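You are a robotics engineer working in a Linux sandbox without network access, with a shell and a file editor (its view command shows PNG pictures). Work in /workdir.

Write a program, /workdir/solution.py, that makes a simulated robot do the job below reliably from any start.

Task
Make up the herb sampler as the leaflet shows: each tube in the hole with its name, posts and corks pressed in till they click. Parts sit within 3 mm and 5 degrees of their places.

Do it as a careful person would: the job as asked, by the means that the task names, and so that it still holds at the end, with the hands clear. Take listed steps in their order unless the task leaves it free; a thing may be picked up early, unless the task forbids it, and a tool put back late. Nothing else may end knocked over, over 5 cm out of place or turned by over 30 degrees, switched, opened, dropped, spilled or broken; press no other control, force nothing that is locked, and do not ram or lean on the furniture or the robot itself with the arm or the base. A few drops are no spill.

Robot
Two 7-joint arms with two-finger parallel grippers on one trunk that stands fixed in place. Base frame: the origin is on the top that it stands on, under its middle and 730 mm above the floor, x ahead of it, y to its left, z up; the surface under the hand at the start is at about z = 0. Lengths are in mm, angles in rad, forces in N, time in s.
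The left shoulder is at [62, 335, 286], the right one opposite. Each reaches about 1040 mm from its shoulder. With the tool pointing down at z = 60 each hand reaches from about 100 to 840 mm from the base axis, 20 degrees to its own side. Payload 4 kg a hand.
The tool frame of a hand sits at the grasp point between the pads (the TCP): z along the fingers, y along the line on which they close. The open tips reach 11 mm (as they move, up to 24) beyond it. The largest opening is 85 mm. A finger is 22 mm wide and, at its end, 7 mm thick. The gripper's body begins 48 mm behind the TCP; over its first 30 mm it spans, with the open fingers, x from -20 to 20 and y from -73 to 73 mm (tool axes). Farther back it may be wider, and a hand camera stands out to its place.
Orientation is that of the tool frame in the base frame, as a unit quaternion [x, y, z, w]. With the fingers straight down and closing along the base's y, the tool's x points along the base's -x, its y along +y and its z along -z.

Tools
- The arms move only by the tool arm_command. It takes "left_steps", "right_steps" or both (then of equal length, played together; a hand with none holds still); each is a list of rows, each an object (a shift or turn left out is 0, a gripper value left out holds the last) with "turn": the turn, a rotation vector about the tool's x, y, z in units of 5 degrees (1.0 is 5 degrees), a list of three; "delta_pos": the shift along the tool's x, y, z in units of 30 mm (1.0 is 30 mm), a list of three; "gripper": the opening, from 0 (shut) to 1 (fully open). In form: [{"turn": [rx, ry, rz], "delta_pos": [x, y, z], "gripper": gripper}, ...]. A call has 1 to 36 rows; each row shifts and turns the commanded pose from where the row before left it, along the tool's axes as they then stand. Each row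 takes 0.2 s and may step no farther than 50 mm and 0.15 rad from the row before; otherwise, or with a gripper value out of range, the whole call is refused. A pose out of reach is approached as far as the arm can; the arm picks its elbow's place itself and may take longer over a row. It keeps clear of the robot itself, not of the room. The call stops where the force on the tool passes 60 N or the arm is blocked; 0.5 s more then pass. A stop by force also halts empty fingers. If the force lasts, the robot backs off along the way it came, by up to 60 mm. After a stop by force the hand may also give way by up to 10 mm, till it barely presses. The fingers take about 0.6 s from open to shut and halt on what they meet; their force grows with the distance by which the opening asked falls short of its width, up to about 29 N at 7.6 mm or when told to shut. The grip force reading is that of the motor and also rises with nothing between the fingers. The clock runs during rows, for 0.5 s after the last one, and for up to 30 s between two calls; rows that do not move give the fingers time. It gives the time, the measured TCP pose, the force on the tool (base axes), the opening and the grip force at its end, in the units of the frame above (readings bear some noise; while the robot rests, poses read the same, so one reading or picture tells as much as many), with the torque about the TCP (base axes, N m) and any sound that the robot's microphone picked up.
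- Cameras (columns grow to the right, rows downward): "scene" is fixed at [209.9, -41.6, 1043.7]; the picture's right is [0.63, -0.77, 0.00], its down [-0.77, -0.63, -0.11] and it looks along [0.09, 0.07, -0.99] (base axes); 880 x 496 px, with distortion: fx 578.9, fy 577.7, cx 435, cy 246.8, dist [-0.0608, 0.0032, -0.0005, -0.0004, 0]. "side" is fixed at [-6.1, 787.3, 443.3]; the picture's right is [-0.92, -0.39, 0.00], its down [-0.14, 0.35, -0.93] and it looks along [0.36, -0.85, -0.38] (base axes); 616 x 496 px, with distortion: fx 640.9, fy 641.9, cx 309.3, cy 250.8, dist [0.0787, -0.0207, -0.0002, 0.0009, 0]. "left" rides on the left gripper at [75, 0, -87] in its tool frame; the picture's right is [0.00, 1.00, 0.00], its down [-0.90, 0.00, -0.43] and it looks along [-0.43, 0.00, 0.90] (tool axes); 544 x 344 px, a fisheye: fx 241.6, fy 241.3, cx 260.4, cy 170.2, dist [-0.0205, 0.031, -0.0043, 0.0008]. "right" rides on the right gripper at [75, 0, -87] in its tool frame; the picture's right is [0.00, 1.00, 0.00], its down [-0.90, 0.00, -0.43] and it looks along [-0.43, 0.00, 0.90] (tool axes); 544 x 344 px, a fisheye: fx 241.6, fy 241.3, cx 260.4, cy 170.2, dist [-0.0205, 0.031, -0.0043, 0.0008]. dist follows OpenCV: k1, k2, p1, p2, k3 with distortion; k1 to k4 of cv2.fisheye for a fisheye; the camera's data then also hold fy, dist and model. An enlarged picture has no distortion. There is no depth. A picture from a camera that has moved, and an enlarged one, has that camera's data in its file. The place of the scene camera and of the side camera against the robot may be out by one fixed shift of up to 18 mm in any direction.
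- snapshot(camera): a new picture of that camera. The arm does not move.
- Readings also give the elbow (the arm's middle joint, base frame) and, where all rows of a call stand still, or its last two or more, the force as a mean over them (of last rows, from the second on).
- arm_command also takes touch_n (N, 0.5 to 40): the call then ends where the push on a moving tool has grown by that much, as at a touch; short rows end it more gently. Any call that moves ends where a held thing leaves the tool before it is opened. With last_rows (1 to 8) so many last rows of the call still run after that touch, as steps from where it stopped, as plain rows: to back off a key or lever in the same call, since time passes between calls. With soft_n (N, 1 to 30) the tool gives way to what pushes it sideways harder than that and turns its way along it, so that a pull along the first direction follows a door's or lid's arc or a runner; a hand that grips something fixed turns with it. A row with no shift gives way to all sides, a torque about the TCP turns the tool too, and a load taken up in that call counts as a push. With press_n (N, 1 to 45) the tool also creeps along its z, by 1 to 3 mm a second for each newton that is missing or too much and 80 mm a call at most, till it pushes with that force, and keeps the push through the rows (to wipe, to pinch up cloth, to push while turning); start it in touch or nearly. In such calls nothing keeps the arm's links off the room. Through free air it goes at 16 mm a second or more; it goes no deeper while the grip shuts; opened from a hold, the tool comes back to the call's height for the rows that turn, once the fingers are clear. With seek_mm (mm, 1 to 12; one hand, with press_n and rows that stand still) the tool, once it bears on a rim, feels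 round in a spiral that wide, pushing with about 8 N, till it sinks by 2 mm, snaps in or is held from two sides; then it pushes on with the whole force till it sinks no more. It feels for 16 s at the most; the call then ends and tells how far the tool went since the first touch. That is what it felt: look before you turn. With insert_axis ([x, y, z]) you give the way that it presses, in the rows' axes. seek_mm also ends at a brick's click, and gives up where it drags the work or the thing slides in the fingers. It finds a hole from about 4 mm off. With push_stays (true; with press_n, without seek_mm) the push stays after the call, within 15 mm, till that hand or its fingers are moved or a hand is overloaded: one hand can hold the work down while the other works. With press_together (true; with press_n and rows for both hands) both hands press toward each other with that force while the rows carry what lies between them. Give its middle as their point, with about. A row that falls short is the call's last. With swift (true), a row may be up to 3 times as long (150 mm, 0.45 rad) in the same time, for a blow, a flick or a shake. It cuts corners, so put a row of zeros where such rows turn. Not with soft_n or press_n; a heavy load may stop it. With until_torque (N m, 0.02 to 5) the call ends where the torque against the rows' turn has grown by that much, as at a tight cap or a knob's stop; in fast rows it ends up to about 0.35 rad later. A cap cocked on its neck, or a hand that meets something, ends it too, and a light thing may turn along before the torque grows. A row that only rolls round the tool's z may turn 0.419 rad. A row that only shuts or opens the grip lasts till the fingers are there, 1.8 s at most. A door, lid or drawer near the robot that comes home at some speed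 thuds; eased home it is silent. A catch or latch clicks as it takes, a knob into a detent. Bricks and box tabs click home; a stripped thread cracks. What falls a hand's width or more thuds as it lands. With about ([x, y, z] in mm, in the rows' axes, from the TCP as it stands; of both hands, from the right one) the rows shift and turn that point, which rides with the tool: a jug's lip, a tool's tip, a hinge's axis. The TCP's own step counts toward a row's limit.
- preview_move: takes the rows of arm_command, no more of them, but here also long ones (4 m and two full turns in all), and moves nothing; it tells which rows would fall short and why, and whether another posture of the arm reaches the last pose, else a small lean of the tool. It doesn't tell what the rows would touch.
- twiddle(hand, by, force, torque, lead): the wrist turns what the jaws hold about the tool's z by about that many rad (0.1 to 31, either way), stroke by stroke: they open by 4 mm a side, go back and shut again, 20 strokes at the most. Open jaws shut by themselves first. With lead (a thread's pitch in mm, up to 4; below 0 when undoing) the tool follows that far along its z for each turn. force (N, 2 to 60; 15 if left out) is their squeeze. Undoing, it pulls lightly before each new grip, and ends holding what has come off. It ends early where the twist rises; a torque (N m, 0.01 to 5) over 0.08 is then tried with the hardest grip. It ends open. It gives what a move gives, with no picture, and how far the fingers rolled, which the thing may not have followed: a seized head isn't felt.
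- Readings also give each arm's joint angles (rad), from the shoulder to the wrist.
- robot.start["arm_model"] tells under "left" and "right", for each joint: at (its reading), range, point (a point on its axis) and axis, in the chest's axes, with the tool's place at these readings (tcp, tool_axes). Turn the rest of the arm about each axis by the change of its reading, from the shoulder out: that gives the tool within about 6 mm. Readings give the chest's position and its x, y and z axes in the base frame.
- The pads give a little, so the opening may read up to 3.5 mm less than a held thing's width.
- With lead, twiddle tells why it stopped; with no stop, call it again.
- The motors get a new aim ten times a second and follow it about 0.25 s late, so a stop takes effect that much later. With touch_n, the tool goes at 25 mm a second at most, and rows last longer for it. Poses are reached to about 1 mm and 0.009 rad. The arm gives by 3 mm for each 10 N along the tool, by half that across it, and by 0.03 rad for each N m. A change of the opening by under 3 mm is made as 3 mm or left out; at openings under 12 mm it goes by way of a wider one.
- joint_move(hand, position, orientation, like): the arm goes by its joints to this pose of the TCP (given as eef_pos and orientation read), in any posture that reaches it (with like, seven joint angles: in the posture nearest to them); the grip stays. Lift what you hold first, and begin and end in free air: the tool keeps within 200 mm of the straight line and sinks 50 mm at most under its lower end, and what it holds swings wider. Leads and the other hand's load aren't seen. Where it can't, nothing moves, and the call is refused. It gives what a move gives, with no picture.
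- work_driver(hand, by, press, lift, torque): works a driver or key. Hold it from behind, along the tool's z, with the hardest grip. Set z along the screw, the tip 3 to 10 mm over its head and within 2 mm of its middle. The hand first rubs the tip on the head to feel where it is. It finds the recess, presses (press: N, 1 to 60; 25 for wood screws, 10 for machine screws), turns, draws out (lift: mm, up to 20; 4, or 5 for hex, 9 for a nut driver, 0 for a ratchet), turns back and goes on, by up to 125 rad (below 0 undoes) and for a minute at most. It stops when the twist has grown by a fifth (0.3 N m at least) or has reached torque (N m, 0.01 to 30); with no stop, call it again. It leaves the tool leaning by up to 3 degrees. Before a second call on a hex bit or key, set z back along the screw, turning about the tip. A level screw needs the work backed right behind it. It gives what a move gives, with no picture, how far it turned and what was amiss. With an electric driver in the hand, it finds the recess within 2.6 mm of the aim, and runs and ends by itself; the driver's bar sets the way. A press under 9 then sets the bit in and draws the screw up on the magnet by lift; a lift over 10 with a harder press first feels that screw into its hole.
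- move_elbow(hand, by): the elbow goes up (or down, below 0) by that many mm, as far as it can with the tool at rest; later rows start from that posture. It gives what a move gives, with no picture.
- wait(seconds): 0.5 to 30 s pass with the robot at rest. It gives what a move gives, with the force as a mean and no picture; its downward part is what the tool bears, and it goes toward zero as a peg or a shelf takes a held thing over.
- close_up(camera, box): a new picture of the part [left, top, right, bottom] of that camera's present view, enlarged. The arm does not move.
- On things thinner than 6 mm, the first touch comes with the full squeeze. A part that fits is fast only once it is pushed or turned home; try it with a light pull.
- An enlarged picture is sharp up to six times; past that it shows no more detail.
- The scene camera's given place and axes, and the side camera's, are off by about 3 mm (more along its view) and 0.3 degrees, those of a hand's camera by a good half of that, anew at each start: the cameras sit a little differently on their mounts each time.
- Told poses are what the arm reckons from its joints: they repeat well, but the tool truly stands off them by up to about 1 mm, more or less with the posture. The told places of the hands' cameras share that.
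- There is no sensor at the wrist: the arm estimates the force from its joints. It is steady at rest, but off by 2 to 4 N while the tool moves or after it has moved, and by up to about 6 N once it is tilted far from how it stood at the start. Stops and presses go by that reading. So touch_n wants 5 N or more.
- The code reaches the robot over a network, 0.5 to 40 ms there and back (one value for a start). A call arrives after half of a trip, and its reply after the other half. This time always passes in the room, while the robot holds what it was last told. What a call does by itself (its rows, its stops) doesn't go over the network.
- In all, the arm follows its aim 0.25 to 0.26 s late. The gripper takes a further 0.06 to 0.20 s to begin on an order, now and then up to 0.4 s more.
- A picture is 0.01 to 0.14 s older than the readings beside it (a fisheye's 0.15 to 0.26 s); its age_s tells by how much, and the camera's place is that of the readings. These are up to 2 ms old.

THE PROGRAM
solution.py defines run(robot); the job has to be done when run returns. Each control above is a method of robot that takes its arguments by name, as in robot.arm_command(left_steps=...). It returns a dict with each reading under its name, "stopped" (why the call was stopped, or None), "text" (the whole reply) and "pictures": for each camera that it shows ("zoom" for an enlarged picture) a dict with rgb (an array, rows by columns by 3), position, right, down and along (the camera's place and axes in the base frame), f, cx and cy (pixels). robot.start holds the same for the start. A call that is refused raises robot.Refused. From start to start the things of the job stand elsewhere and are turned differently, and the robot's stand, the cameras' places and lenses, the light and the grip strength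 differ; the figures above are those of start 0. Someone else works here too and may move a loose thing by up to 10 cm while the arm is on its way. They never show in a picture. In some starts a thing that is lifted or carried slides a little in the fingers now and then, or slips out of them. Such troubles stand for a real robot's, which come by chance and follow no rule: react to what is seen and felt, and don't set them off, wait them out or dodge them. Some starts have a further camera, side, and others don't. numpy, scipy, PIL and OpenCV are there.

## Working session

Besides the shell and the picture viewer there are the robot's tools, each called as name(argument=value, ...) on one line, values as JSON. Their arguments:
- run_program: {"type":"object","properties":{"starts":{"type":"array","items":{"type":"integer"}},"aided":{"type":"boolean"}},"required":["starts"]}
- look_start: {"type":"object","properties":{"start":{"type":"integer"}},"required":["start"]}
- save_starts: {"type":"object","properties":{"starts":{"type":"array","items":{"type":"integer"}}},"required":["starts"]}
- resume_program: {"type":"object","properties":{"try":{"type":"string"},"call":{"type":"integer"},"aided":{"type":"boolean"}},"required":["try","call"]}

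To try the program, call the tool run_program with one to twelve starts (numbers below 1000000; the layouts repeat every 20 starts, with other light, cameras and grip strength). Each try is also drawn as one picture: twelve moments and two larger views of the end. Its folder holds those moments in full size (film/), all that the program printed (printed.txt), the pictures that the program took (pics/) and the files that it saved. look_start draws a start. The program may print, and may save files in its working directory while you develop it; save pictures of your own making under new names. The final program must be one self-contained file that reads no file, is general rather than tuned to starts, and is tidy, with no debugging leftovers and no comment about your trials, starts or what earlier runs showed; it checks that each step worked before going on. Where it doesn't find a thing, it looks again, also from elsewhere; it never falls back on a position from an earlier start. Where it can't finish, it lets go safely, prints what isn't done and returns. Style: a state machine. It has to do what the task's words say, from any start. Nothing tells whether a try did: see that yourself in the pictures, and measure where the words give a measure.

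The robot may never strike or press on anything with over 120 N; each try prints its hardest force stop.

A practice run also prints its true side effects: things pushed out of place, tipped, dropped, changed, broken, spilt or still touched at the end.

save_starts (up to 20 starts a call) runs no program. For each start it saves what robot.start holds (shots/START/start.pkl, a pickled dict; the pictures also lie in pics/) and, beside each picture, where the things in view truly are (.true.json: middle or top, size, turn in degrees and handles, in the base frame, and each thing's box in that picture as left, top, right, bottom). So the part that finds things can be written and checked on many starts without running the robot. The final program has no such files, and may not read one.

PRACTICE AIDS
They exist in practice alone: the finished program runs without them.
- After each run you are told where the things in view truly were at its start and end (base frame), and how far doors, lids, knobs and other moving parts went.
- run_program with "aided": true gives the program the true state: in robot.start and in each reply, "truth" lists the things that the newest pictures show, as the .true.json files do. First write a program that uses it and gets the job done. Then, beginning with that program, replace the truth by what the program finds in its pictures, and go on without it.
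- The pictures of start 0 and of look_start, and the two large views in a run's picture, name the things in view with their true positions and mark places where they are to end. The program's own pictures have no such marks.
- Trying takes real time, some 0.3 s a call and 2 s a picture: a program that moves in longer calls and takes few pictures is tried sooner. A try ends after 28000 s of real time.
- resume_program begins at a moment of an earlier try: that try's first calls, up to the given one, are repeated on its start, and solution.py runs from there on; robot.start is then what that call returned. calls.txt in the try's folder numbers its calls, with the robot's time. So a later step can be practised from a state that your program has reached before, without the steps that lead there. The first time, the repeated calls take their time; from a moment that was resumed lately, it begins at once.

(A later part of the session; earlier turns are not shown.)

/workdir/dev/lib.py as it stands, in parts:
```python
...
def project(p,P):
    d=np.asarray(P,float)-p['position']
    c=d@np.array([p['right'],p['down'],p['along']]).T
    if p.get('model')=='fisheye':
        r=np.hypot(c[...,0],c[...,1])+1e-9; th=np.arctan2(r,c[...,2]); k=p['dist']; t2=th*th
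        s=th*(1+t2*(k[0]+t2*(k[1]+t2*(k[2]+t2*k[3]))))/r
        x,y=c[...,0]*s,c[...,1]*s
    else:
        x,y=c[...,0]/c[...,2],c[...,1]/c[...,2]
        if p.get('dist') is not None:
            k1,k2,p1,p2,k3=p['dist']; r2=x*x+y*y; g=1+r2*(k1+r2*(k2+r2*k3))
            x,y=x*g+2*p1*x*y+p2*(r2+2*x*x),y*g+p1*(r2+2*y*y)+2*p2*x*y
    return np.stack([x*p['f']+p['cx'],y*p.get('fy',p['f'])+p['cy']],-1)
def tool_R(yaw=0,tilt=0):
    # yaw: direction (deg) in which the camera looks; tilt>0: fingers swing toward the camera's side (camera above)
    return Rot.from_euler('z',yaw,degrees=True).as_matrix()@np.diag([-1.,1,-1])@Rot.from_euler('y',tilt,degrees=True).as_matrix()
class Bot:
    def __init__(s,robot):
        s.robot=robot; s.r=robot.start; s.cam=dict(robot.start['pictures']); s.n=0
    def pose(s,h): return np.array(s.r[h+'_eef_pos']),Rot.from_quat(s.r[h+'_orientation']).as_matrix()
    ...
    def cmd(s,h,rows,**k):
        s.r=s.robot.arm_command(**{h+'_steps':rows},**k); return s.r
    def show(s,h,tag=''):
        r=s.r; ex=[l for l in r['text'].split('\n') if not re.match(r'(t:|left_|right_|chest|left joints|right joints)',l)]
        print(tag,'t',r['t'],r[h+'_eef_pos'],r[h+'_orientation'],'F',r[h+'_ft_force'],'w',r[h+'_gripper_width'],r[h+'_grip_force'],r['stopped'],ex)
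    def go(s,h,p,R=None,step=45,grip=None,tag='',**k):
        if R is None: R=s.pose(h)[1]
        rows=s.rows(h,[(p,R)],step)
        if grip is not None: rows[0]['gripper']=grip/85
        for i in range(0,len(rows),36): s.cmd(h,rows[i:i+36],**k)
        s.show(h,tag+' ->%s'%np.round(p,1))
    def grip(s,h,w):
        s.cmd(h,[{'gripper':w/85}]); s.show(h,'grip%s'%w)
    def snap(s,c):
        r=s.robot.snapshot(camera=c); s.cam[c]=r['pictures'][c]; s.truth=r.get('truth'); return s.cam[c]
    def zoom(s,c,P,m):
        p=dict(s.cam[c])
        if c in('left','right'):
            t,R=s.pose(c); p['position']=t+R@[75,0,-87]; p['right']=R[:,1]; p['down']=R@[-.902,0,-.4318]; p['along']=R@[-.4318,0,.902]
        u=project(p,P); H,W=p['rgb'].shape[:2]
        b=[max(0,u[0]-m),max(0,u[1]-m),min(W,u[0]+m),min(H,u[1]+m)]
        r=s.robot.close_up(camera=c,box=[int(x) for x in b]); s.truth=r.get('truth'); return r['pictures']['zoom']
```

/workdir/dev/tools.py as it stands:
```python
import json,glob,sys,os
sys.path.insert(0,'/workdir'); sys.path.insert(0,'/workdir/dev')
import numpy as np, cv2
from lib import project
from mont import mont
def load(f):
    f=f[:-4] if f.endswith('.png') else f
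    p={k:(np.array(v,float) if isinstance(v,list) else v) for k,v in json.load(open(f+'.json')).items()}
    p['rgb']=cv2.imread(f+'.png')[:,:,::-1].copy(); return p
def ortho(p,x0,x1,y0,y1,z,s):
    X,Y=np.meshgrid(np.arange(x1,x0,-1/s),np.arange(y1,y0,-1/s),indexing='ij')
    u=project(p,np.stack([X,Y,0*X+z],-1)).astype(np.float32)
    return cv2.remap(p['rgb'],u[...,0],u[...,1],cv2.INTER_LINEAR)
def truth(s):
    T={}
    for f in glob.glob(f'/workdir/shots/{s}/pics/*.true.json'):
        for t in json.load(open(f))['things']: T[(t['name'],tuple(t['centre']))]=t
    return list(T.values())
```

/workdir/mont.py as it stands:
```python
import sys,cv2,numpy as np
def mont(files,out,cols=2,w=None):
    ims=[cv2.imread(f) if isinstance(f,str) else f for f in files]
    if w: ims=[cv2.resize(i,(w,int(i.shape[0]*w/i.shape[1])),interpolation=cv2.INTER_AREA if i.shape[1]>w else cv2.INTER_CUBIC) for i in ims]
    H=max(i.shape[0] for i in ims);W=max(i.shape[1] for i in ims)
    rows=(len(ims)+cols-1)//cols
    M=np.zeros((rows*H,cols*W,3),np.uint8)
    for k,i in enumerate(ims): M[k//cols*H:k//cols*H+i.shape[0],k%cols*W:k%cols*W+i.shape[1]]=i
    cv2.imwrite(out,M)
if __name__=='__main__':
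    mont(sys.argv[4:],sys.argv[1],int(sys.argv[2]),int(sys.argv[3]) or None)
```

View /workdir/pics/a.png

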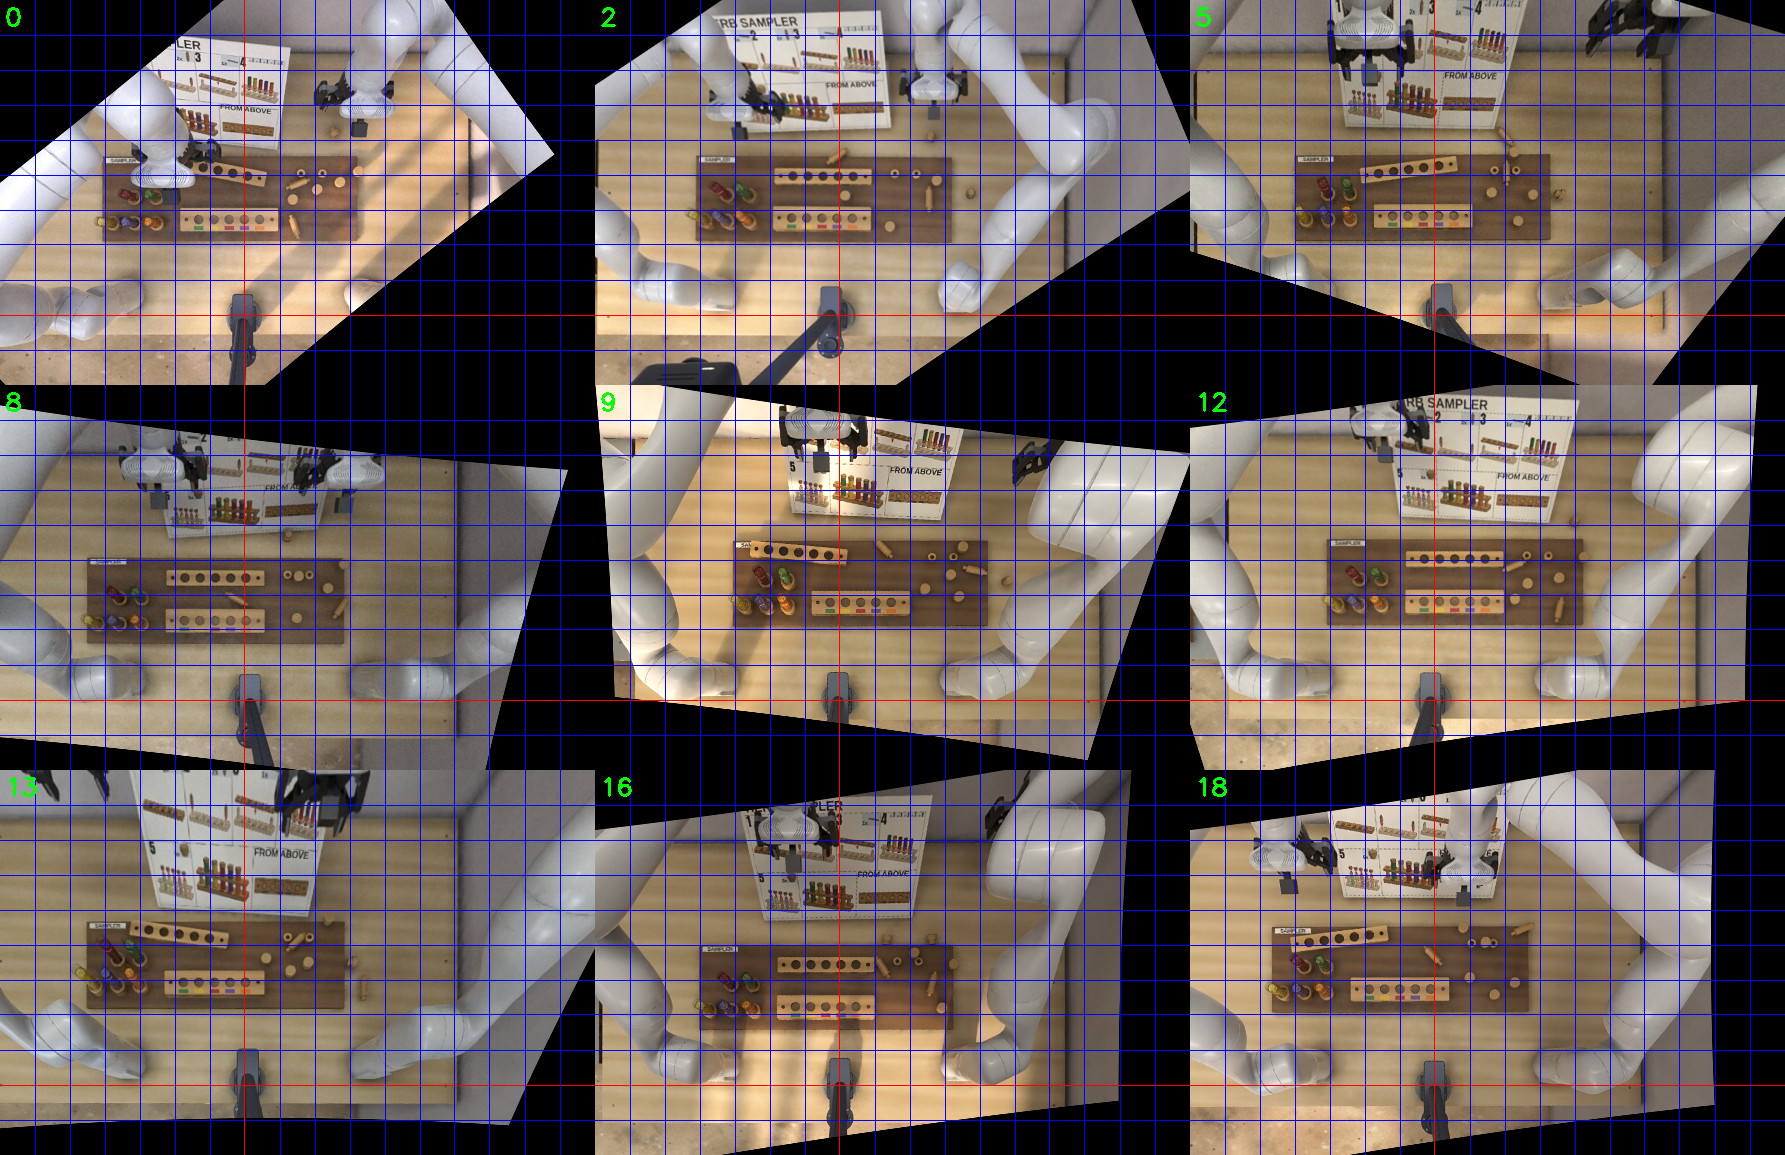

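```bash
cd /workdir/dev; cat > meas.py <<'E'
from tools import *
from scipy.optimize import least_squares
def unit(v): return v/np.linalg.norm(v)
def circles(prof,c,a,n=90):
    e1=unit(np.cross(a,[.3,.5,.8]));e2=np.cross(a,e1); t=np.linspace(0,2*np.pi,n)
    return [c+h*a+r*(np.outer(np.cos(t),e1)+np.outer(np.sin(t),e2)) for h,r in prof]
def draw(p,curves,s=2,im=None):
    if im is None: im=cv2.resize(p['rgb'][:,:,::-1],None,fx=s,fy=s,interpolation=cv2.INTER_CUBIC)
    for C in curves:
        for u in (project(p,C)+.5)*s-.5: cv2.circle(im,(int(u[0]*16),int(u[1]*16)),14,(255,0,0),-1,cv2.LINE_AA,4)
    return im
def sideview(p,c,a,w=45,s=12):
    # resample on the plane through the axis that faces the eye
    e=unit(np.cross(a,p['position']-c))
    H,Rr=np.meshgrid(np.arange(w,-w,-1/s),np.arange(-22,22,1/s),indexing='ij')
    u=project(p,c+H[...,None]*a+Rr[...,None]*e).astype(np.float32)
    im=cv2.remap(p['rgb'][:,:,::-1],u[...,0],u[...,1],cv2.INTER_CUBIC)
    for h in range(-w,w,5):
        cv2.line(im,(0,int((w-h)*s)),(20,int((w-h)*s)),(255,255,0),1); cv2.putText(im,str(h),(22,int((w-h)*s)+4),0,.4,(255,255,0))
    for r in range(-20,22,5): cv2.line(im,(int((22+r)*s),0),(int((22+r)*s),20),(255,255,0),1)
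    return im
if __name__=='__main__':
    D='/workdir/runs/005_start1/pics/'
    p=load(D+'019_zoom'); a=np.array([np.cos(np.radians(26)),np.sin(np.radians(26)),0])
    ims=[sideview(p,np.array([315,-296,19.]),a)]
    p=load(D+'024_zoom'); ims.append(sideview(p,np.array([320,-210,22.5]),np.array([0,0,1.])))
    p=load('/workdir/runs/003_start1/pics/010_zoom'); ims.append(sideview(p,np.array([260,310,95.]),np.array([0,0,1.])))
    ims.append(sideview(p,np.array([260,310,35.]),np.array([0,0,1.])))
    mont(ims,'/workdir/pics/a.png',4)
E
python3 meas.py
```

```text
(no output)
```

View /workdir/pics/a.png

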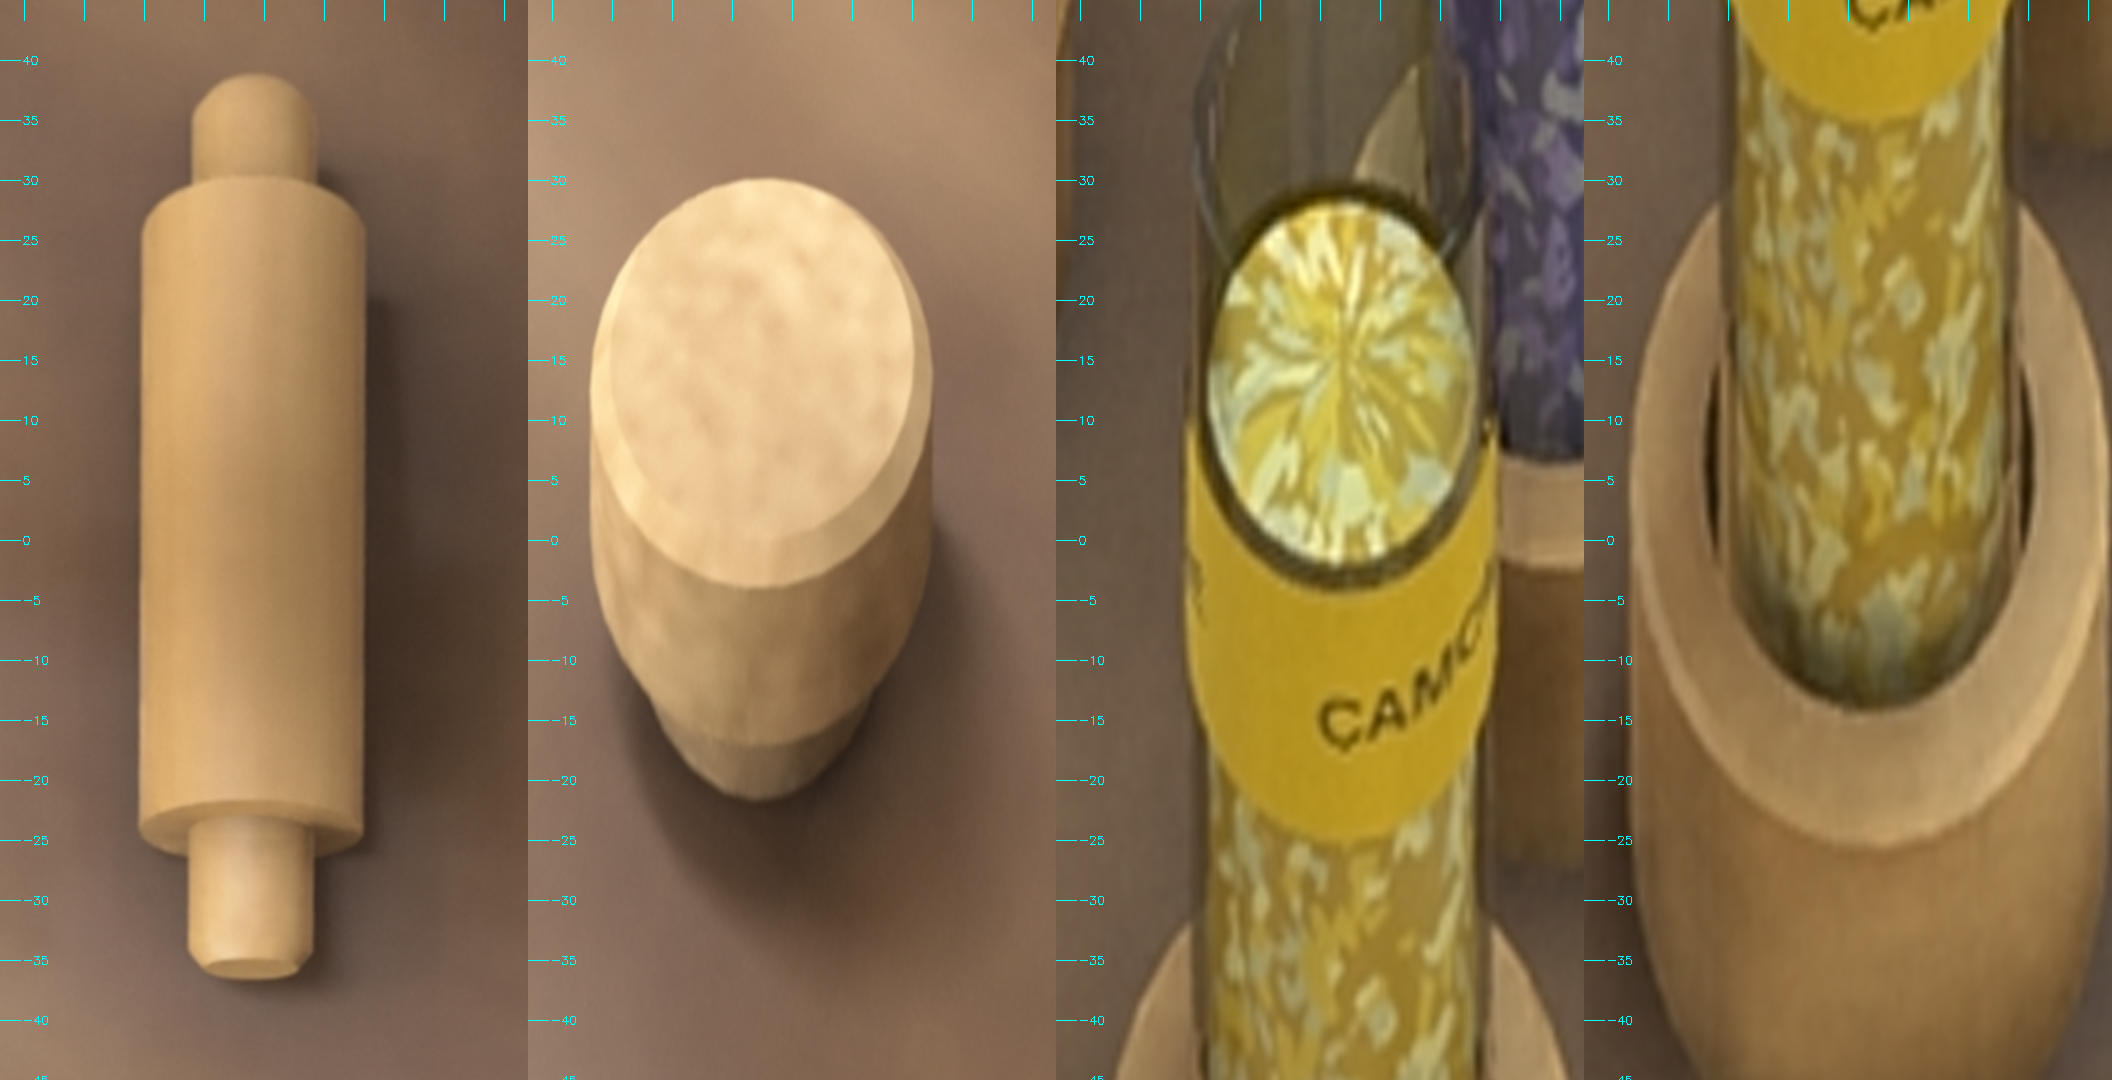

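```bash
cd /workdir/dev; python3 - <<'E'
import pickle,numpy as np
from scipy.spatial.transform import Rotation as Rot
np.set_printoptions(precision=3,suppress=True,linewidth=200)
for s in (0,1,9):
  st=pickle.load(open(f'../shots/{s}/start.pkl','rb'))
  for h in('left','right'):
    m=st['arm_model'][h]; R=np.eye(3);t=np.zeros(3);P=[];A=[]
    for q,p,a in zip(m['at'],np.array(m['point']),np.array(m['axis'])):
        P.append(R@p+t);A.append(R@a)
        Q=Rot.from_rotvec(-q*a/np.linalg.norm(a)).as_matrix(); t=R@(p-Q@p)+t; R=R@Q
    print(s,h); 
    if s<1: print(np.hstack([P,A]))
    print(R@m['tcp']+t,(R@np.array(m['tool_axes']).T).ravel())
E
cat ../runs/005_start1/calls.txt | head -5
```

```text
0 left
[[  60.     330.    -128.3      0.       0.      -1.   ]
 [  59.998  335.349   -0.      -0.       1.       0.   ]
 [  59.998  341.713  210.383    0.      -0.       1.   ]
 [  59.951  335.396  420.76    -0.       1.       0.   ]
 [  59.899  329.031  629.206   -0.       0.       1.   ]
 [  59.921  328.787  735.16     0.       1.      -0.   ]
 [  59.954  328.642  902.56    -0.       0.       1.   ]]
[  60.015  328.717 1044.66 ] [-1. -0. -0.  0. -1.  0. -0.  0.  1.]
0 right
[[  60.    -330.    -128.3      0.       0.       1.   ]
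 [  60.029 -335.331    0.       0.       1.       0.   ]
 [  59.948 -341.759  210.361   -0.       0.      -1.   ]
 [  59.985 -335.369  420.779    0.       1.       0.   ]
 [  59.973 -329.092  629.213   -0.      -0.      -1.   ]
 [  59.997 -328.807  735.122    0.       1.      -0.   ]
 [  60.024 -328.705  902.522   -0.       0.      -1.   ]]
[  60.057 -328.764 1044.622] [-1.  0.  0. -0. -1. -0.  0. -0.  1.]
1 left
[  59.901  328.627 1044.648] [-1.  0.  0. -0. -1. -0.  0. -0.  1.]
1 right
[  60.212 -328.607 1044.64 ] [-1. -0.  0.  0. -1.  0.  0.  0.  1.]
9 left
[  59.85   328.672 1044.637] [-1. -0.  0.  0. -1. -0.  0. -0.  1.]
9 right
[  59.935 -328.695 1044.634] [-1. -0. -0.  0. -1.  0. -0.  0.  1.]
1 3.3 s arm_command
2 5.0 s arm_command
3 5.7 s arm_command
4 6.4 s arm_command
5 7.1 s arm_command
```

```bash
cd /workdir/dev; cat > kin.py <<'E'

class Chain:
    """One arm's joints: forward kinematics and the postures that reach a pose."""
    UPPER, FORE, WRIST = 420.8, 314.4, 309.5

    def __init__(self, model, chest):
        self.at = np.array(model['at'])
        self.range = np.array(model['range'])
        self.points = np.array(model['point']) + chest
        self.axes = np.array([unit(a) for a in model['axis']])
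        self.tcp = np.array(model['tcp']) + chest
        self.frame = np.array(model['tool_axes']).T
        points, axes, _, frame = self.forward(np.zeros((1, 7)))
        self.signs = np.sign(axes[0, :, 1] + axes[0, :, 2])
        self.shoulder = np.r_[points[0, 0, :2], points[0, 1, 2]]
        self.upright = frame[0]

    def forward(self, q):
        R, t = np.tile(np.eye(3), (len(q), 1, 1)), np.zeros((len(q), 3))
        points, axes = [], []
        for angle, point, axis in zip((q - self.at).T, self.points, self.axes):
            points.append(R @ point + t)
            axes.append(R @ axis)
            R = R @ Rot.from_rotvec(np.outer(angle, axis)).as_matrix()
            t = points[-1] - R @ point
        return np.stack(points, 1), np.stack(axes, 1), R @ self.tcp + t, R @ self.frame

    def postures(self, p, R):
        """Joint angles, elbows and the wrist for a fan of elbow places; None out of reach."""
        wrist = p - self.WRIST * R[:, 2]
        d = np.linalg.norm(wrist - self.shoulder)
        bend = (d * d - self.UPPER ** 2 - self.FORE ** 2) / (2 * self.UPPER * self.FORE)
        if abs(bend) > 0.99:
            return None
        line = (wrist - self.shoulder) / d
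        side = unit(np.cross([0, 0, 1], line))
        swivel = np.radians(np.arange(-70, 71, 10))[:, None]
        along = (d * d + self.UPPER ** 2 - self.FORE ** 2) / (2 * d)
        out = np.cos(swivel) * np.cross(line, side) + np.sin(swivel) * side
        elbow = self.shoulder + along * line + np.sqrt(self.UPPER ** 2 - along ** 2) * out
        z, y = (elbow - self.shoulder) / self.UPPER, np.cross(out, line)
        upper = Rot.from_matrix(np.stack([np.cross(y, z), y, z], -1))
        fore = upper * Rot.from_rotvec([0, np.arccos(bend), 0])
        hand = fore.inv() * Rot.from_matrix(R @ self.upright.T)
        q = np.c_[upper.as_euler('ZYZ'), np.full(len(z), np.arccos(bend)), hand.as_euler('ZYZ')]
        return q * self.signs, elbow, wrist

    def margin(self, q):
        return np.minimum(q - self.range[:, 0], self.range[:, 1] - q).min(-1)

def jgo(b,h,p,R,tag=''):
    ch=Chain(b.robot.start['arm_model'][h],np.array([0,0,285.8])) if 'arm_model' in b.robot.start else b.ch[h]
    p=np.array(p,float); q,e,w=ch.postures(p,R)
    cost=-np.minimum(ch.margin(q),0.5)+0.001*np.abs(np.arange(-70,71,10))
    k=np.argmin(cost); print('like',q[k],'swivel',k*10-70,'fk err',ch.forward(q[k:k+1])[2][0]-p)
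    b.r=b.robot.joint_move(hand=h,position=list(p),orientation=list(Rot.from_matrix(R).as_quat()),like=list(q[k])); b.show(h,tag+' J->%s'%np.round(p,1)); print('  q',b.r[h+'_joint angles'])
def tr(b,name):
    for t in b.truth or []:
        if name in t['name']: print('   ',t['name'],t['centre'],t['yaw'],t['tilt'])
E
cat > e2.py <<'E'
def run(robot):
    b=Bot(robot); h='right'; print(robot.start['arm_model']['left']['at'])
    jgo(b,'left',[400,450,350],tool_R())
    jgo(b,h,[380,-120,200],tool_R(0))
    b.grip(h,0)
    b.go(h,[340,-120,50])
    b.go(h,[340,-120,25],touch_n=5,step=5,tag='touch board')
    b.go(h,[340,-120,200])
    R=tool_R(206,45); c=np.array([315,-296,19.]); g=np.array([-5.7,0,18.7]); p=c-R@g
    b.grip(h,34)
    jgo(b,h,p+[0,0,120],R)
    b.go(h,p+[0,0,30],R); b.snap(h)
    b.go(h,p,R,step=10,touch_n=8)
    b.grip(h,0); b.go(h,p+[0,0,120],R)
    b.snap(h); b.zoom(h,p+[0,0,120]+R@g,90); tr(b,'post')
    R=tool_R(0,-45); c=np.array([270,-128,32+24.]); p=c-R@g
    jgo(b,h,p+[0,0,100],R)
    b.go(h,p+[0,0,16],R); b.snap(h); b.zoom(h,c+[0,0,5],90); tr(b,'post')
    b.snap('side'); b.zoom('side',c+[60,0,40],90)
    b.go(h,p+[0,0,2],R,step=3,touch_n=6,tag='ins'); b.zoom(h,c,90); tr(b,'post')
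    for f in (8,15,22,30):
        b.cmd(h,[{}]*8,press_n=f,insert_axis=list(R.T@[0,0,-1])); b.show(h,'press%d'%f); b.zoom(h,c,90); tr(b,'post')
        if 'click' in b.r['text']: break
    b.grip(h,34); b.go(h,p+[0,0,100],R); b.snap(h); tr(b,'post'); tr(b,'base')
E
cat lib.py kin.py e2.py > ../solution.py
```

```text
(no output)
```

run_program(starts=[1], aided=true)

```text
start 1: the program crashed; ended at 26 s after 8 calls; force stops 0; side effects: none; picture: runs/006_start1/film.png
truly, at the start (base frame, mm): rack rail middle [390.0, -10.0, 16.0], turned -90.0 degrees; mint tube middle [330.0, 190.0, 68.0], turned -120.0 degrees; camomile tube middle [260.0, 310.0, 68.0], turned -105.0 degrees; hibiscus tube middle [330.0, 250.0, 68.0], turned -90.0 degrees; lavender tube middle [260.0, 250.0, 68.0], turned -75.0 degrees; marigold tube middle [260.0, 190.0, 68.0], turned -60.0 degrees; rack post middle [438.0, -151.0, 19.0], turned 106.0 degrees; rack post middle [315.0, -296.0, 19.0], turned 116.0 degrees; cork stopper middle [370.0, -237.0, 23.0], turned 92.0 degrees; cork stopper middle [362.0, -328.0, 23.0], turned -114.0 degrees; cork stopper middle [433.0, -286.0, 23.0], turned 21.0 degrees; cork stopper middle [320.0, -210.0, 23.0], turned -90.0 degrees; cork stopper middle [461.0, -345.0, 13.0], turned 89.0 degrees; rack base middle [270.0, -10.0, 21.0], turned -90.0 degrees; sampler board middle [330.0, -10.0, 19.0], turned -90.0 degrees; herb sampler leaflet middle [615.0, 34.0, 133.0], turned -92.0 degrees
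truly, at the end (base frame, mm): rack rail middle [390.0, -10.0, 16.0], turned -90.0 degrees; mint tube middle [330.0, 190.0, 68.0], turned -120.0 degrees; camomile tube middle [260.0, 310.0, 68.0], turned -105.0 degrees; hibiscus tube middle [330.0, 250.0, 68.0], turned -90.0 degrees; lavender tube middle [260.0, 250.0, 68.0], turned -75.0 degrees; marigold tube middle [260.0, 190.0, 68.0], turned -60.0 degrees; rack post middle [438.0, -151.0, 19.0], turned 106.0 degrees; rack post middle [315.0, -296.0, 19.0], turned 116.0 degrees; cork stopper middle [370.0, -237.0, 23.0], turned 92.0 degrees; cork stopper middle [362.0, -328.0, 23.0], turned -114.0 degrees; cork stopper middle [433.0, -286.0, 23.0], turned 21.0 degrees; cork stopper middle [320.0, -210.0, 23.0], turned -90.0 degrees; cork stopper middle [461.0, -345.0, 13.0], turned 89.0 degrees; rack base middle [270.0, -10.0, 21.0], turned -90.0 degrees; sampler board middle [330.0, -10.0, 19.0], turned -90.0 degrees; herb sampler leaflet middle [615.0, 34.0, 133.0], turned -92.0 degrees
[0.42865, 0.20106, -0.29915, 1.48039, 0.05899, 1.46904, 2.41257]
like [ 0.63  0.25  1.23  1.59 -0.24  1.46 -2.52] swivel -20 fk err [13.87 -1.02 -3.07]
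 J->[400. 450. 350.] t 15.0 [400.4, 450.3, 349.9] [0.002, 1.0, -0.001, -0.002] F [0.7, 2.0, 2.4] w 85.1 0.0 None []
  q [0.658, 0.209, 1.241, 1.618, -0.199, 1.461, -2.541]
like [ 0.58  0.3   0.    1.88 -0.    0.97  2.56] swivel 0 fk err [-0.69  1.07 -0.02]
 J->[ 380. -120.  200.] t 19.4 [380.3, -120.0, 200.1] [-0.001, 1.0, -0.002, 0.002] F [0.8, -1.7, 0.6] w 85.1 0.1 None []
  q [0.576, 0.298, -0.007, 1.874, 0.009, 0.967, 2.555]
grip0 t 20.9 [380.0, -119.8, 199.8] [0.0, 1.0, 0.001, -0.001] F [0.0, -0.7, 0.1] w 0.0 23.2 None []
 ->[ 340 -120   50] t 22.2 [340.4, -120.4, 50.5] [0.0, 1.0, 0.001, -0.001] F [0.8, -0.1, 1.3] w 0.0 23.3 None []
touch board ->[ 340 -120   25] t 23.8 [339.8, -119.8, 34.2] [0.0, 1.0, 0.001, -0.001] F [0.4, -0.1, 0.7] w 0.0 19.1 stopped in row 6 (right hand): the force on the tool changed by as much as was asked; the commanded pose now lies on the row's line, as far along as the tool got ["stopped in row 6 (right hand): the force on the tool changed by as much as was asked; the commanded pose now lies on the row's line, as far along as the tool got"]
 ->[ 340 -120  200] t 25.1 [340.1, -120.4, 200.9] [0.0, 1.0, 0.003, 0.001] F [0.5, -0.7, 0.5] w 0.0 23.5 None []
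grip34 t 26.2 [340.1, -120.4, 200.8] [0.0, 1.0, 0.003, 0.001] F [-0.1, -0.3, -0.3] w 33.9 0.0 None []
like [-0.92  0.32 -0.    2.98 -1.91  0.83 -2.94] swivel 0 fk err [ 0.89  0.1  -0.06]
Traceback (most recent call last):
  File "solution.py", line 126, in run
    jgo(b,h,p+[0,0,120],R)
    ~~~^^^^^^^^^^^^^^^^^^^
  File "solution.py", line 112, in jgo
    b.r=b.robot.joint_move(hand=h,position=list(p),orientation=list(Rot.from_matrix(R).as_quat()),like=list(q[k])); b.show(h,tag+' J->%s'%np.round(p,1)); print('  q',b.r[h+'_joint angles'])
        ~~~~~~~~~~~~~~~~~~^^^^^^^^^^^^^^^^^^^^^^^^^^^^^^^^^^^^^^^^^^^^^^^^^^^^^^^^^^^^^^^^^^^^^^^^^^^^^^^^^^^^^^^^
Refused: it found no way there; nothing moved
```

```bash
cd /workdir/dev; sed -i 's/tool_R(206,45)/tool_R(26,45)/; s/tool_R(0,-45)/tool_R(-120,-45)/' e2.py; sed -i "s/^def run(robot):/def run(robot):\n    t0=time.time()/; \$ a\    print('real',time.time()-t0)" e2.py; cat lib.py kin.py e2.py > ../solution.py
```

```text
(no output)
```

run_program(starts=[1], aided=true)

```text
start 1: the program crashed; ended at 46 s after 16 calls; force stops 0; side effects: sampler post1 is still touched; picture: runs/007_start1/film.png
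truly, at the start (base frame, mm): rack rail middle [390.0, -10.0, 16.0], turned -90.0 degrees; mint tube middle [330.0, 190.0, 68.0], turned -120.0 degrees; camomile tube middle [260.0, 310.0, 68.0], turned -105.0 degrees; hibiscus tube middle [330.0, 250.0, 68.0], turned -90.0 degrees; lavender tube middle [260.0, 250.0, 68.0], turned -75.0 degrees; marigold tube middle [260.0, 190.0, 68.0], turned -60.0 degrees; rack post middle [438.0, -151.0, 19.0], turned 106.0 degrees; rack post middle [315.0, -296.0, 19.0], turned 116.0 degrees; cork stopper middle [370.0, -237.0, 23.0], turned 92.0 degrees; cork stopper middle [362.0, -328.0, 23.0], turned -114.0 degrees; cork stopper middle [433.0, -286.0, 23.0], turned 21.0 degrees; cork stopper middle [320.0, -210.0, 23.0], turned -90.0 degrees; cork stopper middle [461.0, -345.0, 13.0], turned 89.0 degrees; rack base middle [270.0, -10.0, 21.0], turned -90.0 degrees; sampler board middle [330.0, -10.0, 19.0], turned -90.0 degrees; herb sampler leaflet middle [615.0, 34.0, 133.0], turned -92.0 degrees
truly, at the end (base frame, mm): rack rail middle [390.0, -10.0, 16.0], turned -90.0 degrees; mint tube middle [330.0, 190.0, 68.0], turned -120.0 degrees; camomile tube middle [260.0, 310.0, 68.0], turned -105.0 degrees; hibiscus tube middle [330.0, 250.0, 68.0], turned -90.0 degrees; lavender tube middle [260.0, 250.0, 68.0], turned -75.0 degrees; marigold tube middle [260.0, 190.0, 68.0], turned -60.0 degrees; rack post middle [438.0, -151.0, 19.0], turned 106.0 degrees; rack post middle [315.0, -296.0, 140.0], turned 116.0 degrees; cork stopper middle [370.0, -237.0, 23.0], turned 92.0 degrees; cork stopper middle [362.0, -328.0, 23.0], turned -114.0 degrees; cork stopper middle [433.0, -286.0, 23.0], turned 21.0 degrees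; cork stopper middle [320.0, -210.0, 23.0], turned -90.0 degrees; cork stopper middle [461.0, -345.0, 13.0], turned 89.0 degrees; rack base middle [270.0, -10.0, 21.0], turned -90.0 degrees; sampler board middle [330.0, -10.0, 19.0], turned -90.0 degrees; herb sampler leaflet middle [615.0, 34.0, 133.0], turned -92.0 degrees
>[ 340 -120   25] t 23.8 [340.3, -119.3, 34.2] [-0.002, 1.0, -0.002, 0.001] F [0.3, 0.4, 0.7] w 0.0 19.3 stopped in row 6 (right hand): the force on the tool changed by as much as was asked; the commanded pose now lies on the row's line, as far along as the tool got ["stopped in row 6 (right hand): the force on the tool changed by as much as was asked; the commanded pose now lies on the row's line, as far along as the tool got"]
 ->[ 340 -120  200] t 25.1 [340.1, -121.2, 200.6] [-0.002, 1.0, 0.0, 0.003] F [0.0, -0.9, 0.3] w 0.0 23.4 None []
grip34 t 26.2 [340.3, -121.3, 199.5] [-0.002, 1.0, -0.001, 0.003] F [0.3, -0.3, -0.5] w 33.9 0.1 None []
like [ 0.83  0.9   0.94  1.72 -0.28  1.56 -2.44] swivel 40 fk err [ 7.45  2.25 -8.26]
 J->[ 323.3 -292.   156.3] t 41.0 [323.6, -292.0, 156.9] [-0.207, 0.901, -0.086, -0.372] F [1.7, 1.1, 2.8] w 33.9 0.0 None []
  q [0.848, 0.874, 0.951, 1.74, -0.262, 1.557, -2.436]
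 ->[ 323.3 -292.    66.3] t 42.1 [322.6, -292.1, 65.3] [-0.206, 0.9, -0.087, -0.374] F [0.9, 2.4, 1.5] w 33.9 0.1 None []
 ->[ 323.3 -292.    36.3] t 43.8 [323.3, -291.3, 35.9] [-0.211, 0.899, -0.085, -0.374] F [0.8, 2.2, 2.5] w 33.9 0.1 None []
grip0 t 44.9 [323.3, -291.3, 35.8] [-0.211, 0.899, -0.085, -0.374] F [0.7, 2.5, 3.0] w 17.6 29.3 None []
 ->[ 323.3 -292.   156.3] t 46.0 [322.9, -291.7, 157.0] [-0.208, 0.901, -0.086, -0.372] F [1.5, 2.2, 1.9] w 17.6 28.7 None []
    rack post [438.0, -151.0, 19.0] 106.0 90
    rack post [315.0, -296.0, 140.0] 117.0 90
like [ 0.89  0.75 -0.    1.55  0.11  1.62  0.12] swivel 0 fk err [-1.06  0.73 -0.02]
Traceback (most recent call last):
  File "solution.py", line 133, in run
    jgo(b,h,p+[0,0,100],R)
    ~~~^^^^^^^^^^^^^^^^^^^
  File "solution.py", line 112, in jgo
    b.r=b.robot.joint_move(hand=h,position=list(p),orientation=list(Rot.from_matrix(R).as_quat()),like=list(q[k])); b.show(h,tag+' J->%s'%np.round(p,1)); print('  q',b.r[h+'_joint angles'])
        ~~~~~~~~~~~~~~~~~~^^^^^^^^^^^^^^^^^^^^^^^^^^^^^^^^^^^^^^^^^^^^^^^^^^^^^^^^^^^^^^^^^^^^^^^^^^^^^^^^^^^^^^^^
Refused: it found no way there; nothing moved
```

```bash
cd /workdir; D=$(ls -d runs/* | tail -1); cut -c1-420 $D/printed.txt | tail -42; cd $D/pics; python3 /workdir/mont.py /workdir/pics/a.png 4 480 $(ls *.png | grep -v ^000 | head -12)
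```

```text
[0.42865, 0.20106, -0.29915, 1.48039, 0.05899, 1.46904, 2.41257]
like [ 0.63  0.25  1.23  1.59 -0.24  1.46 -2.52] swivel -20 fk err [13.87 -1.02 -3.07]
 J->[400. 450. 350.] t 15.0 [399.6, 450.0, 349.9] [-0.001, 1.0, 0.0, -0.001] F [0.6, 2.8, 2.2] w 85.1 0.2 None []
  q [0.675, 0.208, 1.257, 1.621, -0.197, 1.459, -2.546]
like [ 0.58  0.3   0.    1.88 -0.    0.97  2.56] swivel 0 fk err [-0.69  1.07 -0.02]
 J->[ 380. -120.  200.] t 19.3 [379.9, -119.6, 199.9] [-0.002, 1.0, -0.002, 0.002] F [1.2, -0.9, 0.1] w 85.1 0.1 None []
  q [0.583, 0.298, 0.002, 1.876, 0.005, 0.965, 2.56]
grip0 t 20.8 [379.7, -119.6, 199.6] [-0.002, 1.0, -0.002, 0.001] F [1.3, -0.9, 0.0] w 0.0 23.6 None []
 ->[ 340 -120   50] t 22.1 [339.6, -119.1, 50.6] [-0.002, 1.0, -0.002, 0.001] F [1.0, 0.2, 1.0] w 0.0 23.5 None []
touch board ->[ 340 -120   25] t 23.8 [340.3, -119.3, 34.2] [-0.002, 1.0, -0.002, 0.001] F [0.3, 0.4, 0.7] w 0.0 19.3 stopped in row 6 (right hand): the force on the tool changed by as much as was asked; the commanded pose now lies on the row's line, as far along as the tool got ["stopped in row 6 (right hand): the force on the tool changed by as much as was asked; the commanded pose now lies on the row's line, as fa
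 ->[ 340 -120  200] t 25.1 [340.1, -121.2, 200.6] [-0.002, 1.0, 0.0, 0.003] F [0.0, -0.9, 0.3] w 0.0 23.4 None []
grip34 t 26.2 [340.3, -121.3, 199.5] [-0.002, 1.0, -0.001, 0.003] F [0.3, -0.3, -0.5] w 33.9 0.1 None []
like [ 0.83  0.9   0.94  1.72 -0.28  1.56 -2.44] swivel 40 fk err [ 7.45  2.25 -8.26]
 J->[ 323.3 -292.   156.3] t 41.0 [323.6, -292.0, 156.9] [-0.207, 0.901, -0.086, -0.372] F [1.7, 1.1, 2.8] w 33.9 0.0 None []
  q [0.848, 0.874, 0.951, 1.74, -0.262, 1.557, -2.436]
 ->[ 323.3 -292.    66.3] t 42.1 [322.6, -292.1, 65.3] [-0.206, 0.9, -0.087, -0.374] F [0.9, 2.4, 1.5] w 33.9 0.1 None []
 ->[ 323.3 -292.    36.3] t 43.8 [323.3, -291.3, 35.9] [-0.211, 0.899, -0.085, -0.374] F [0.8, 2.2, 2.5] w 33.9 0.1 None []
grip0 t 44.9 [323.3, -291.3, 35.8] [-0.211, 0.899, -0.085, -0.374] F [0.7, 2.5, 3.0] w 17.6 29.3 None []
 ->[ 323.3 -292.   156.3] t 46.0 [322.9, -291.7, 157.0] [-0.208, 0.901, -0.086, -0.372] F [1.5, 2.2, 1.9] w 17.6 28.7 None []
    rack post [438.0, -151.0, 19.0] 106.0 90
    rack post [315.0, -296.0, 140.0] 117.0 90
like [ 0.89  0.75 -0.    1.55  0.11  1.62  0.12] swivel 0 fk err [-1.06  0.73 -0.02]
Traceback (most recent call last):
  File "solution.py", line 133, in run
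    jgo(b,h,p+[0,0,100],R)
    ~~~^^^^^^^^^^^^^^^^^^^
  File "solution.py", line 112, in jgo
    b.r=b.robot.joint_move(hand=h,position=list(p),orientation=list(Rot.from_matrix(R).as_quat()),like=list(q[k])); b.show(h,tag+' J->%s'%np.round(p,1)); print('  q',b.r[h+'_joint angles'])
        ~~~~~~~~~~~~~~~~~~^^^^^^^^^^^^^^^^^^^^^^^^^^^^^^^^^^^^^^^^^^^^^^^^^^^^^^^^^^^^^^^^^^^^^^^^^^^^^^^^^^^^^^^^
Refused: it found no way there; nothing moved
```

View /workdir/pics/a.png

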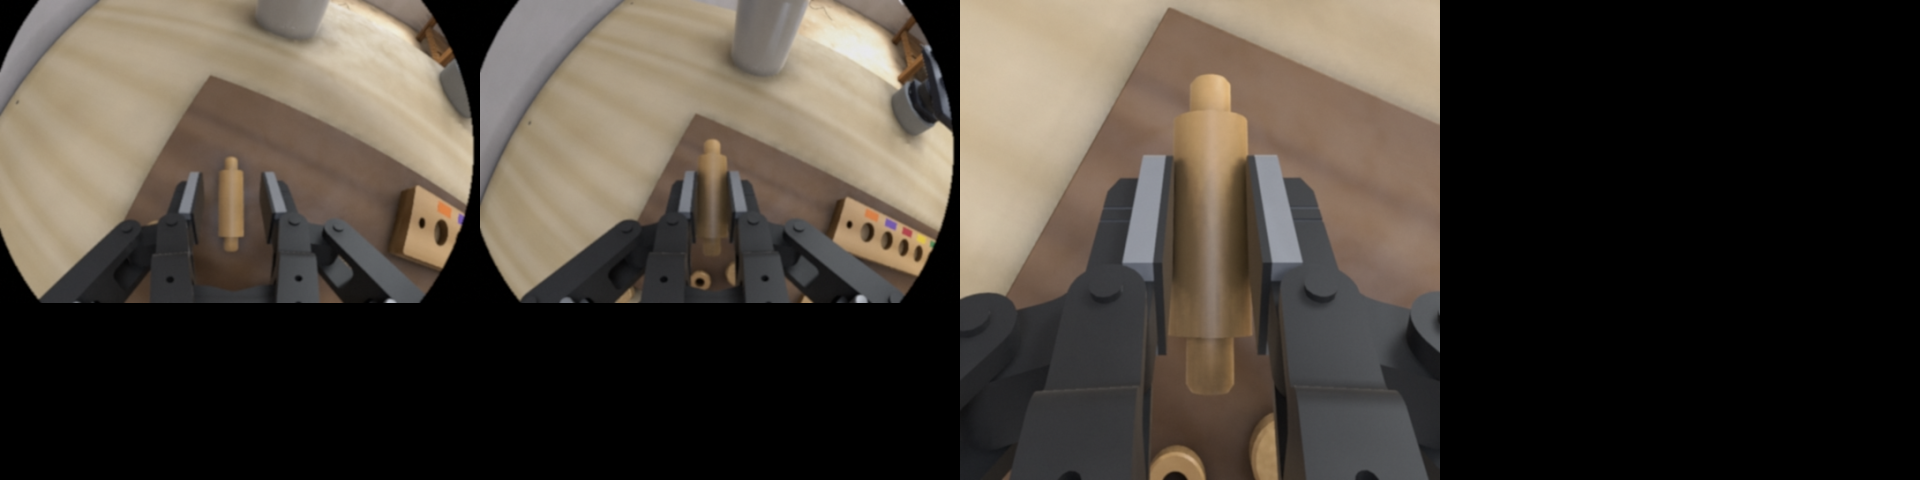

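```bash
cd /workdir/dev; python3 - <<'E'
import pickle
st=pickle.load(open('../shots/1/start.pkl','rb'))
open('model.py','w').write('MODEL='+repr(st['arm_model'])+'\n')
s=open('kin.py').read().replace("ch=Chain(b.robot.start['arm_model'][h],np.array([0,0,285.8])) if 'arm_model' in b.robot.start else b.ch[h]","ch=Chain(MODEL[h],np.array([0,0,285.8]))").replace("print('like',q[k],'swivel',k*10-70,'fk err',ch.forward(q[k:k+1])[2][0]-p)","pass").replace("; print('  q',b.r[h+'_joint angles'])","")
s=s.replace("+0.001*np.abs(np.arange(-70,71,10))","+0.001*np.abs(np.arange(-70,71,10))+0.05*np.abs(q-b.r[h+'_joint angles']).max(1)")
open('kin.py','w').write(s)
s=open('lib.py').read().replace("r[h+'_orientation'],","").replace("r['stopped'],ex","[e[:230] for e in ex]").replace("s.cam=dict(robot.start['pictures'])","s.cam=dict(robot.start.get('pictures',{}))")
open('lib.py','w').write(s)
E
cat > e2.py <<'E'
def run(robot):
    b=Bot(robot); h='right'; print(robot.start.keys())
    g=np.array([-5.7,0,18.7])
    b.go(h,[340,-200,200],tool_R(26,0))
    R=tool_R(-120,-45); c=np.array([270,-128,32+24.]); p=c-R@g
    jgo(b,h,p+[0,0,100],tool_R(-120,0))
    b.go(h,p+[0,0,100],R)
    b.go(h,p+[0,0,16],R); b.snap(h); b.zoom(h,c+[0,0,5],90); tr(b,'post')
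    b.snap('side'); b.zoom('side',c+[0,40,40],90)
    b.go(h,p+[0,0,2],R,step=3,touch_n=6,tag='ins'); b.zoom(h,c,90); tr(b,'post')
    for f in (8,15,22,30):
        b.cmd(h,[{}]*8,press_n=f,insert_axis=list(R.T@[0,0,-1])); b.show(h,'press%d'%f); b.zoom(h,c,90); tr(b,'post')
        if 'click' in b.r['text']: break
    b.grip(h,34); b.go(h,p+[0,0,100],R); b.snap(h); tr(b,'post'); tr(b,'base')
E
cat lib.py model.py kin.py e2.py > ../solution.py
cat > last.sh <<'E'
#!/bin/bash
# show the newest try: printed text and a montage of its pictures
cd /workdir; D=$(ls -d runs/* | tail -1); echo $D; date; cut -c1-${W:-400} $D/printed.txt | tail -${N:-45}; cd $D/pics; python3 /workdir/mont.py /workdir/pics/a.png ${C:-4} ${S:-440} $(ls *.png | grep -v ^000 | tail -${P:-12})
E
chmod +x last.sh
```

```text
(no output)
```

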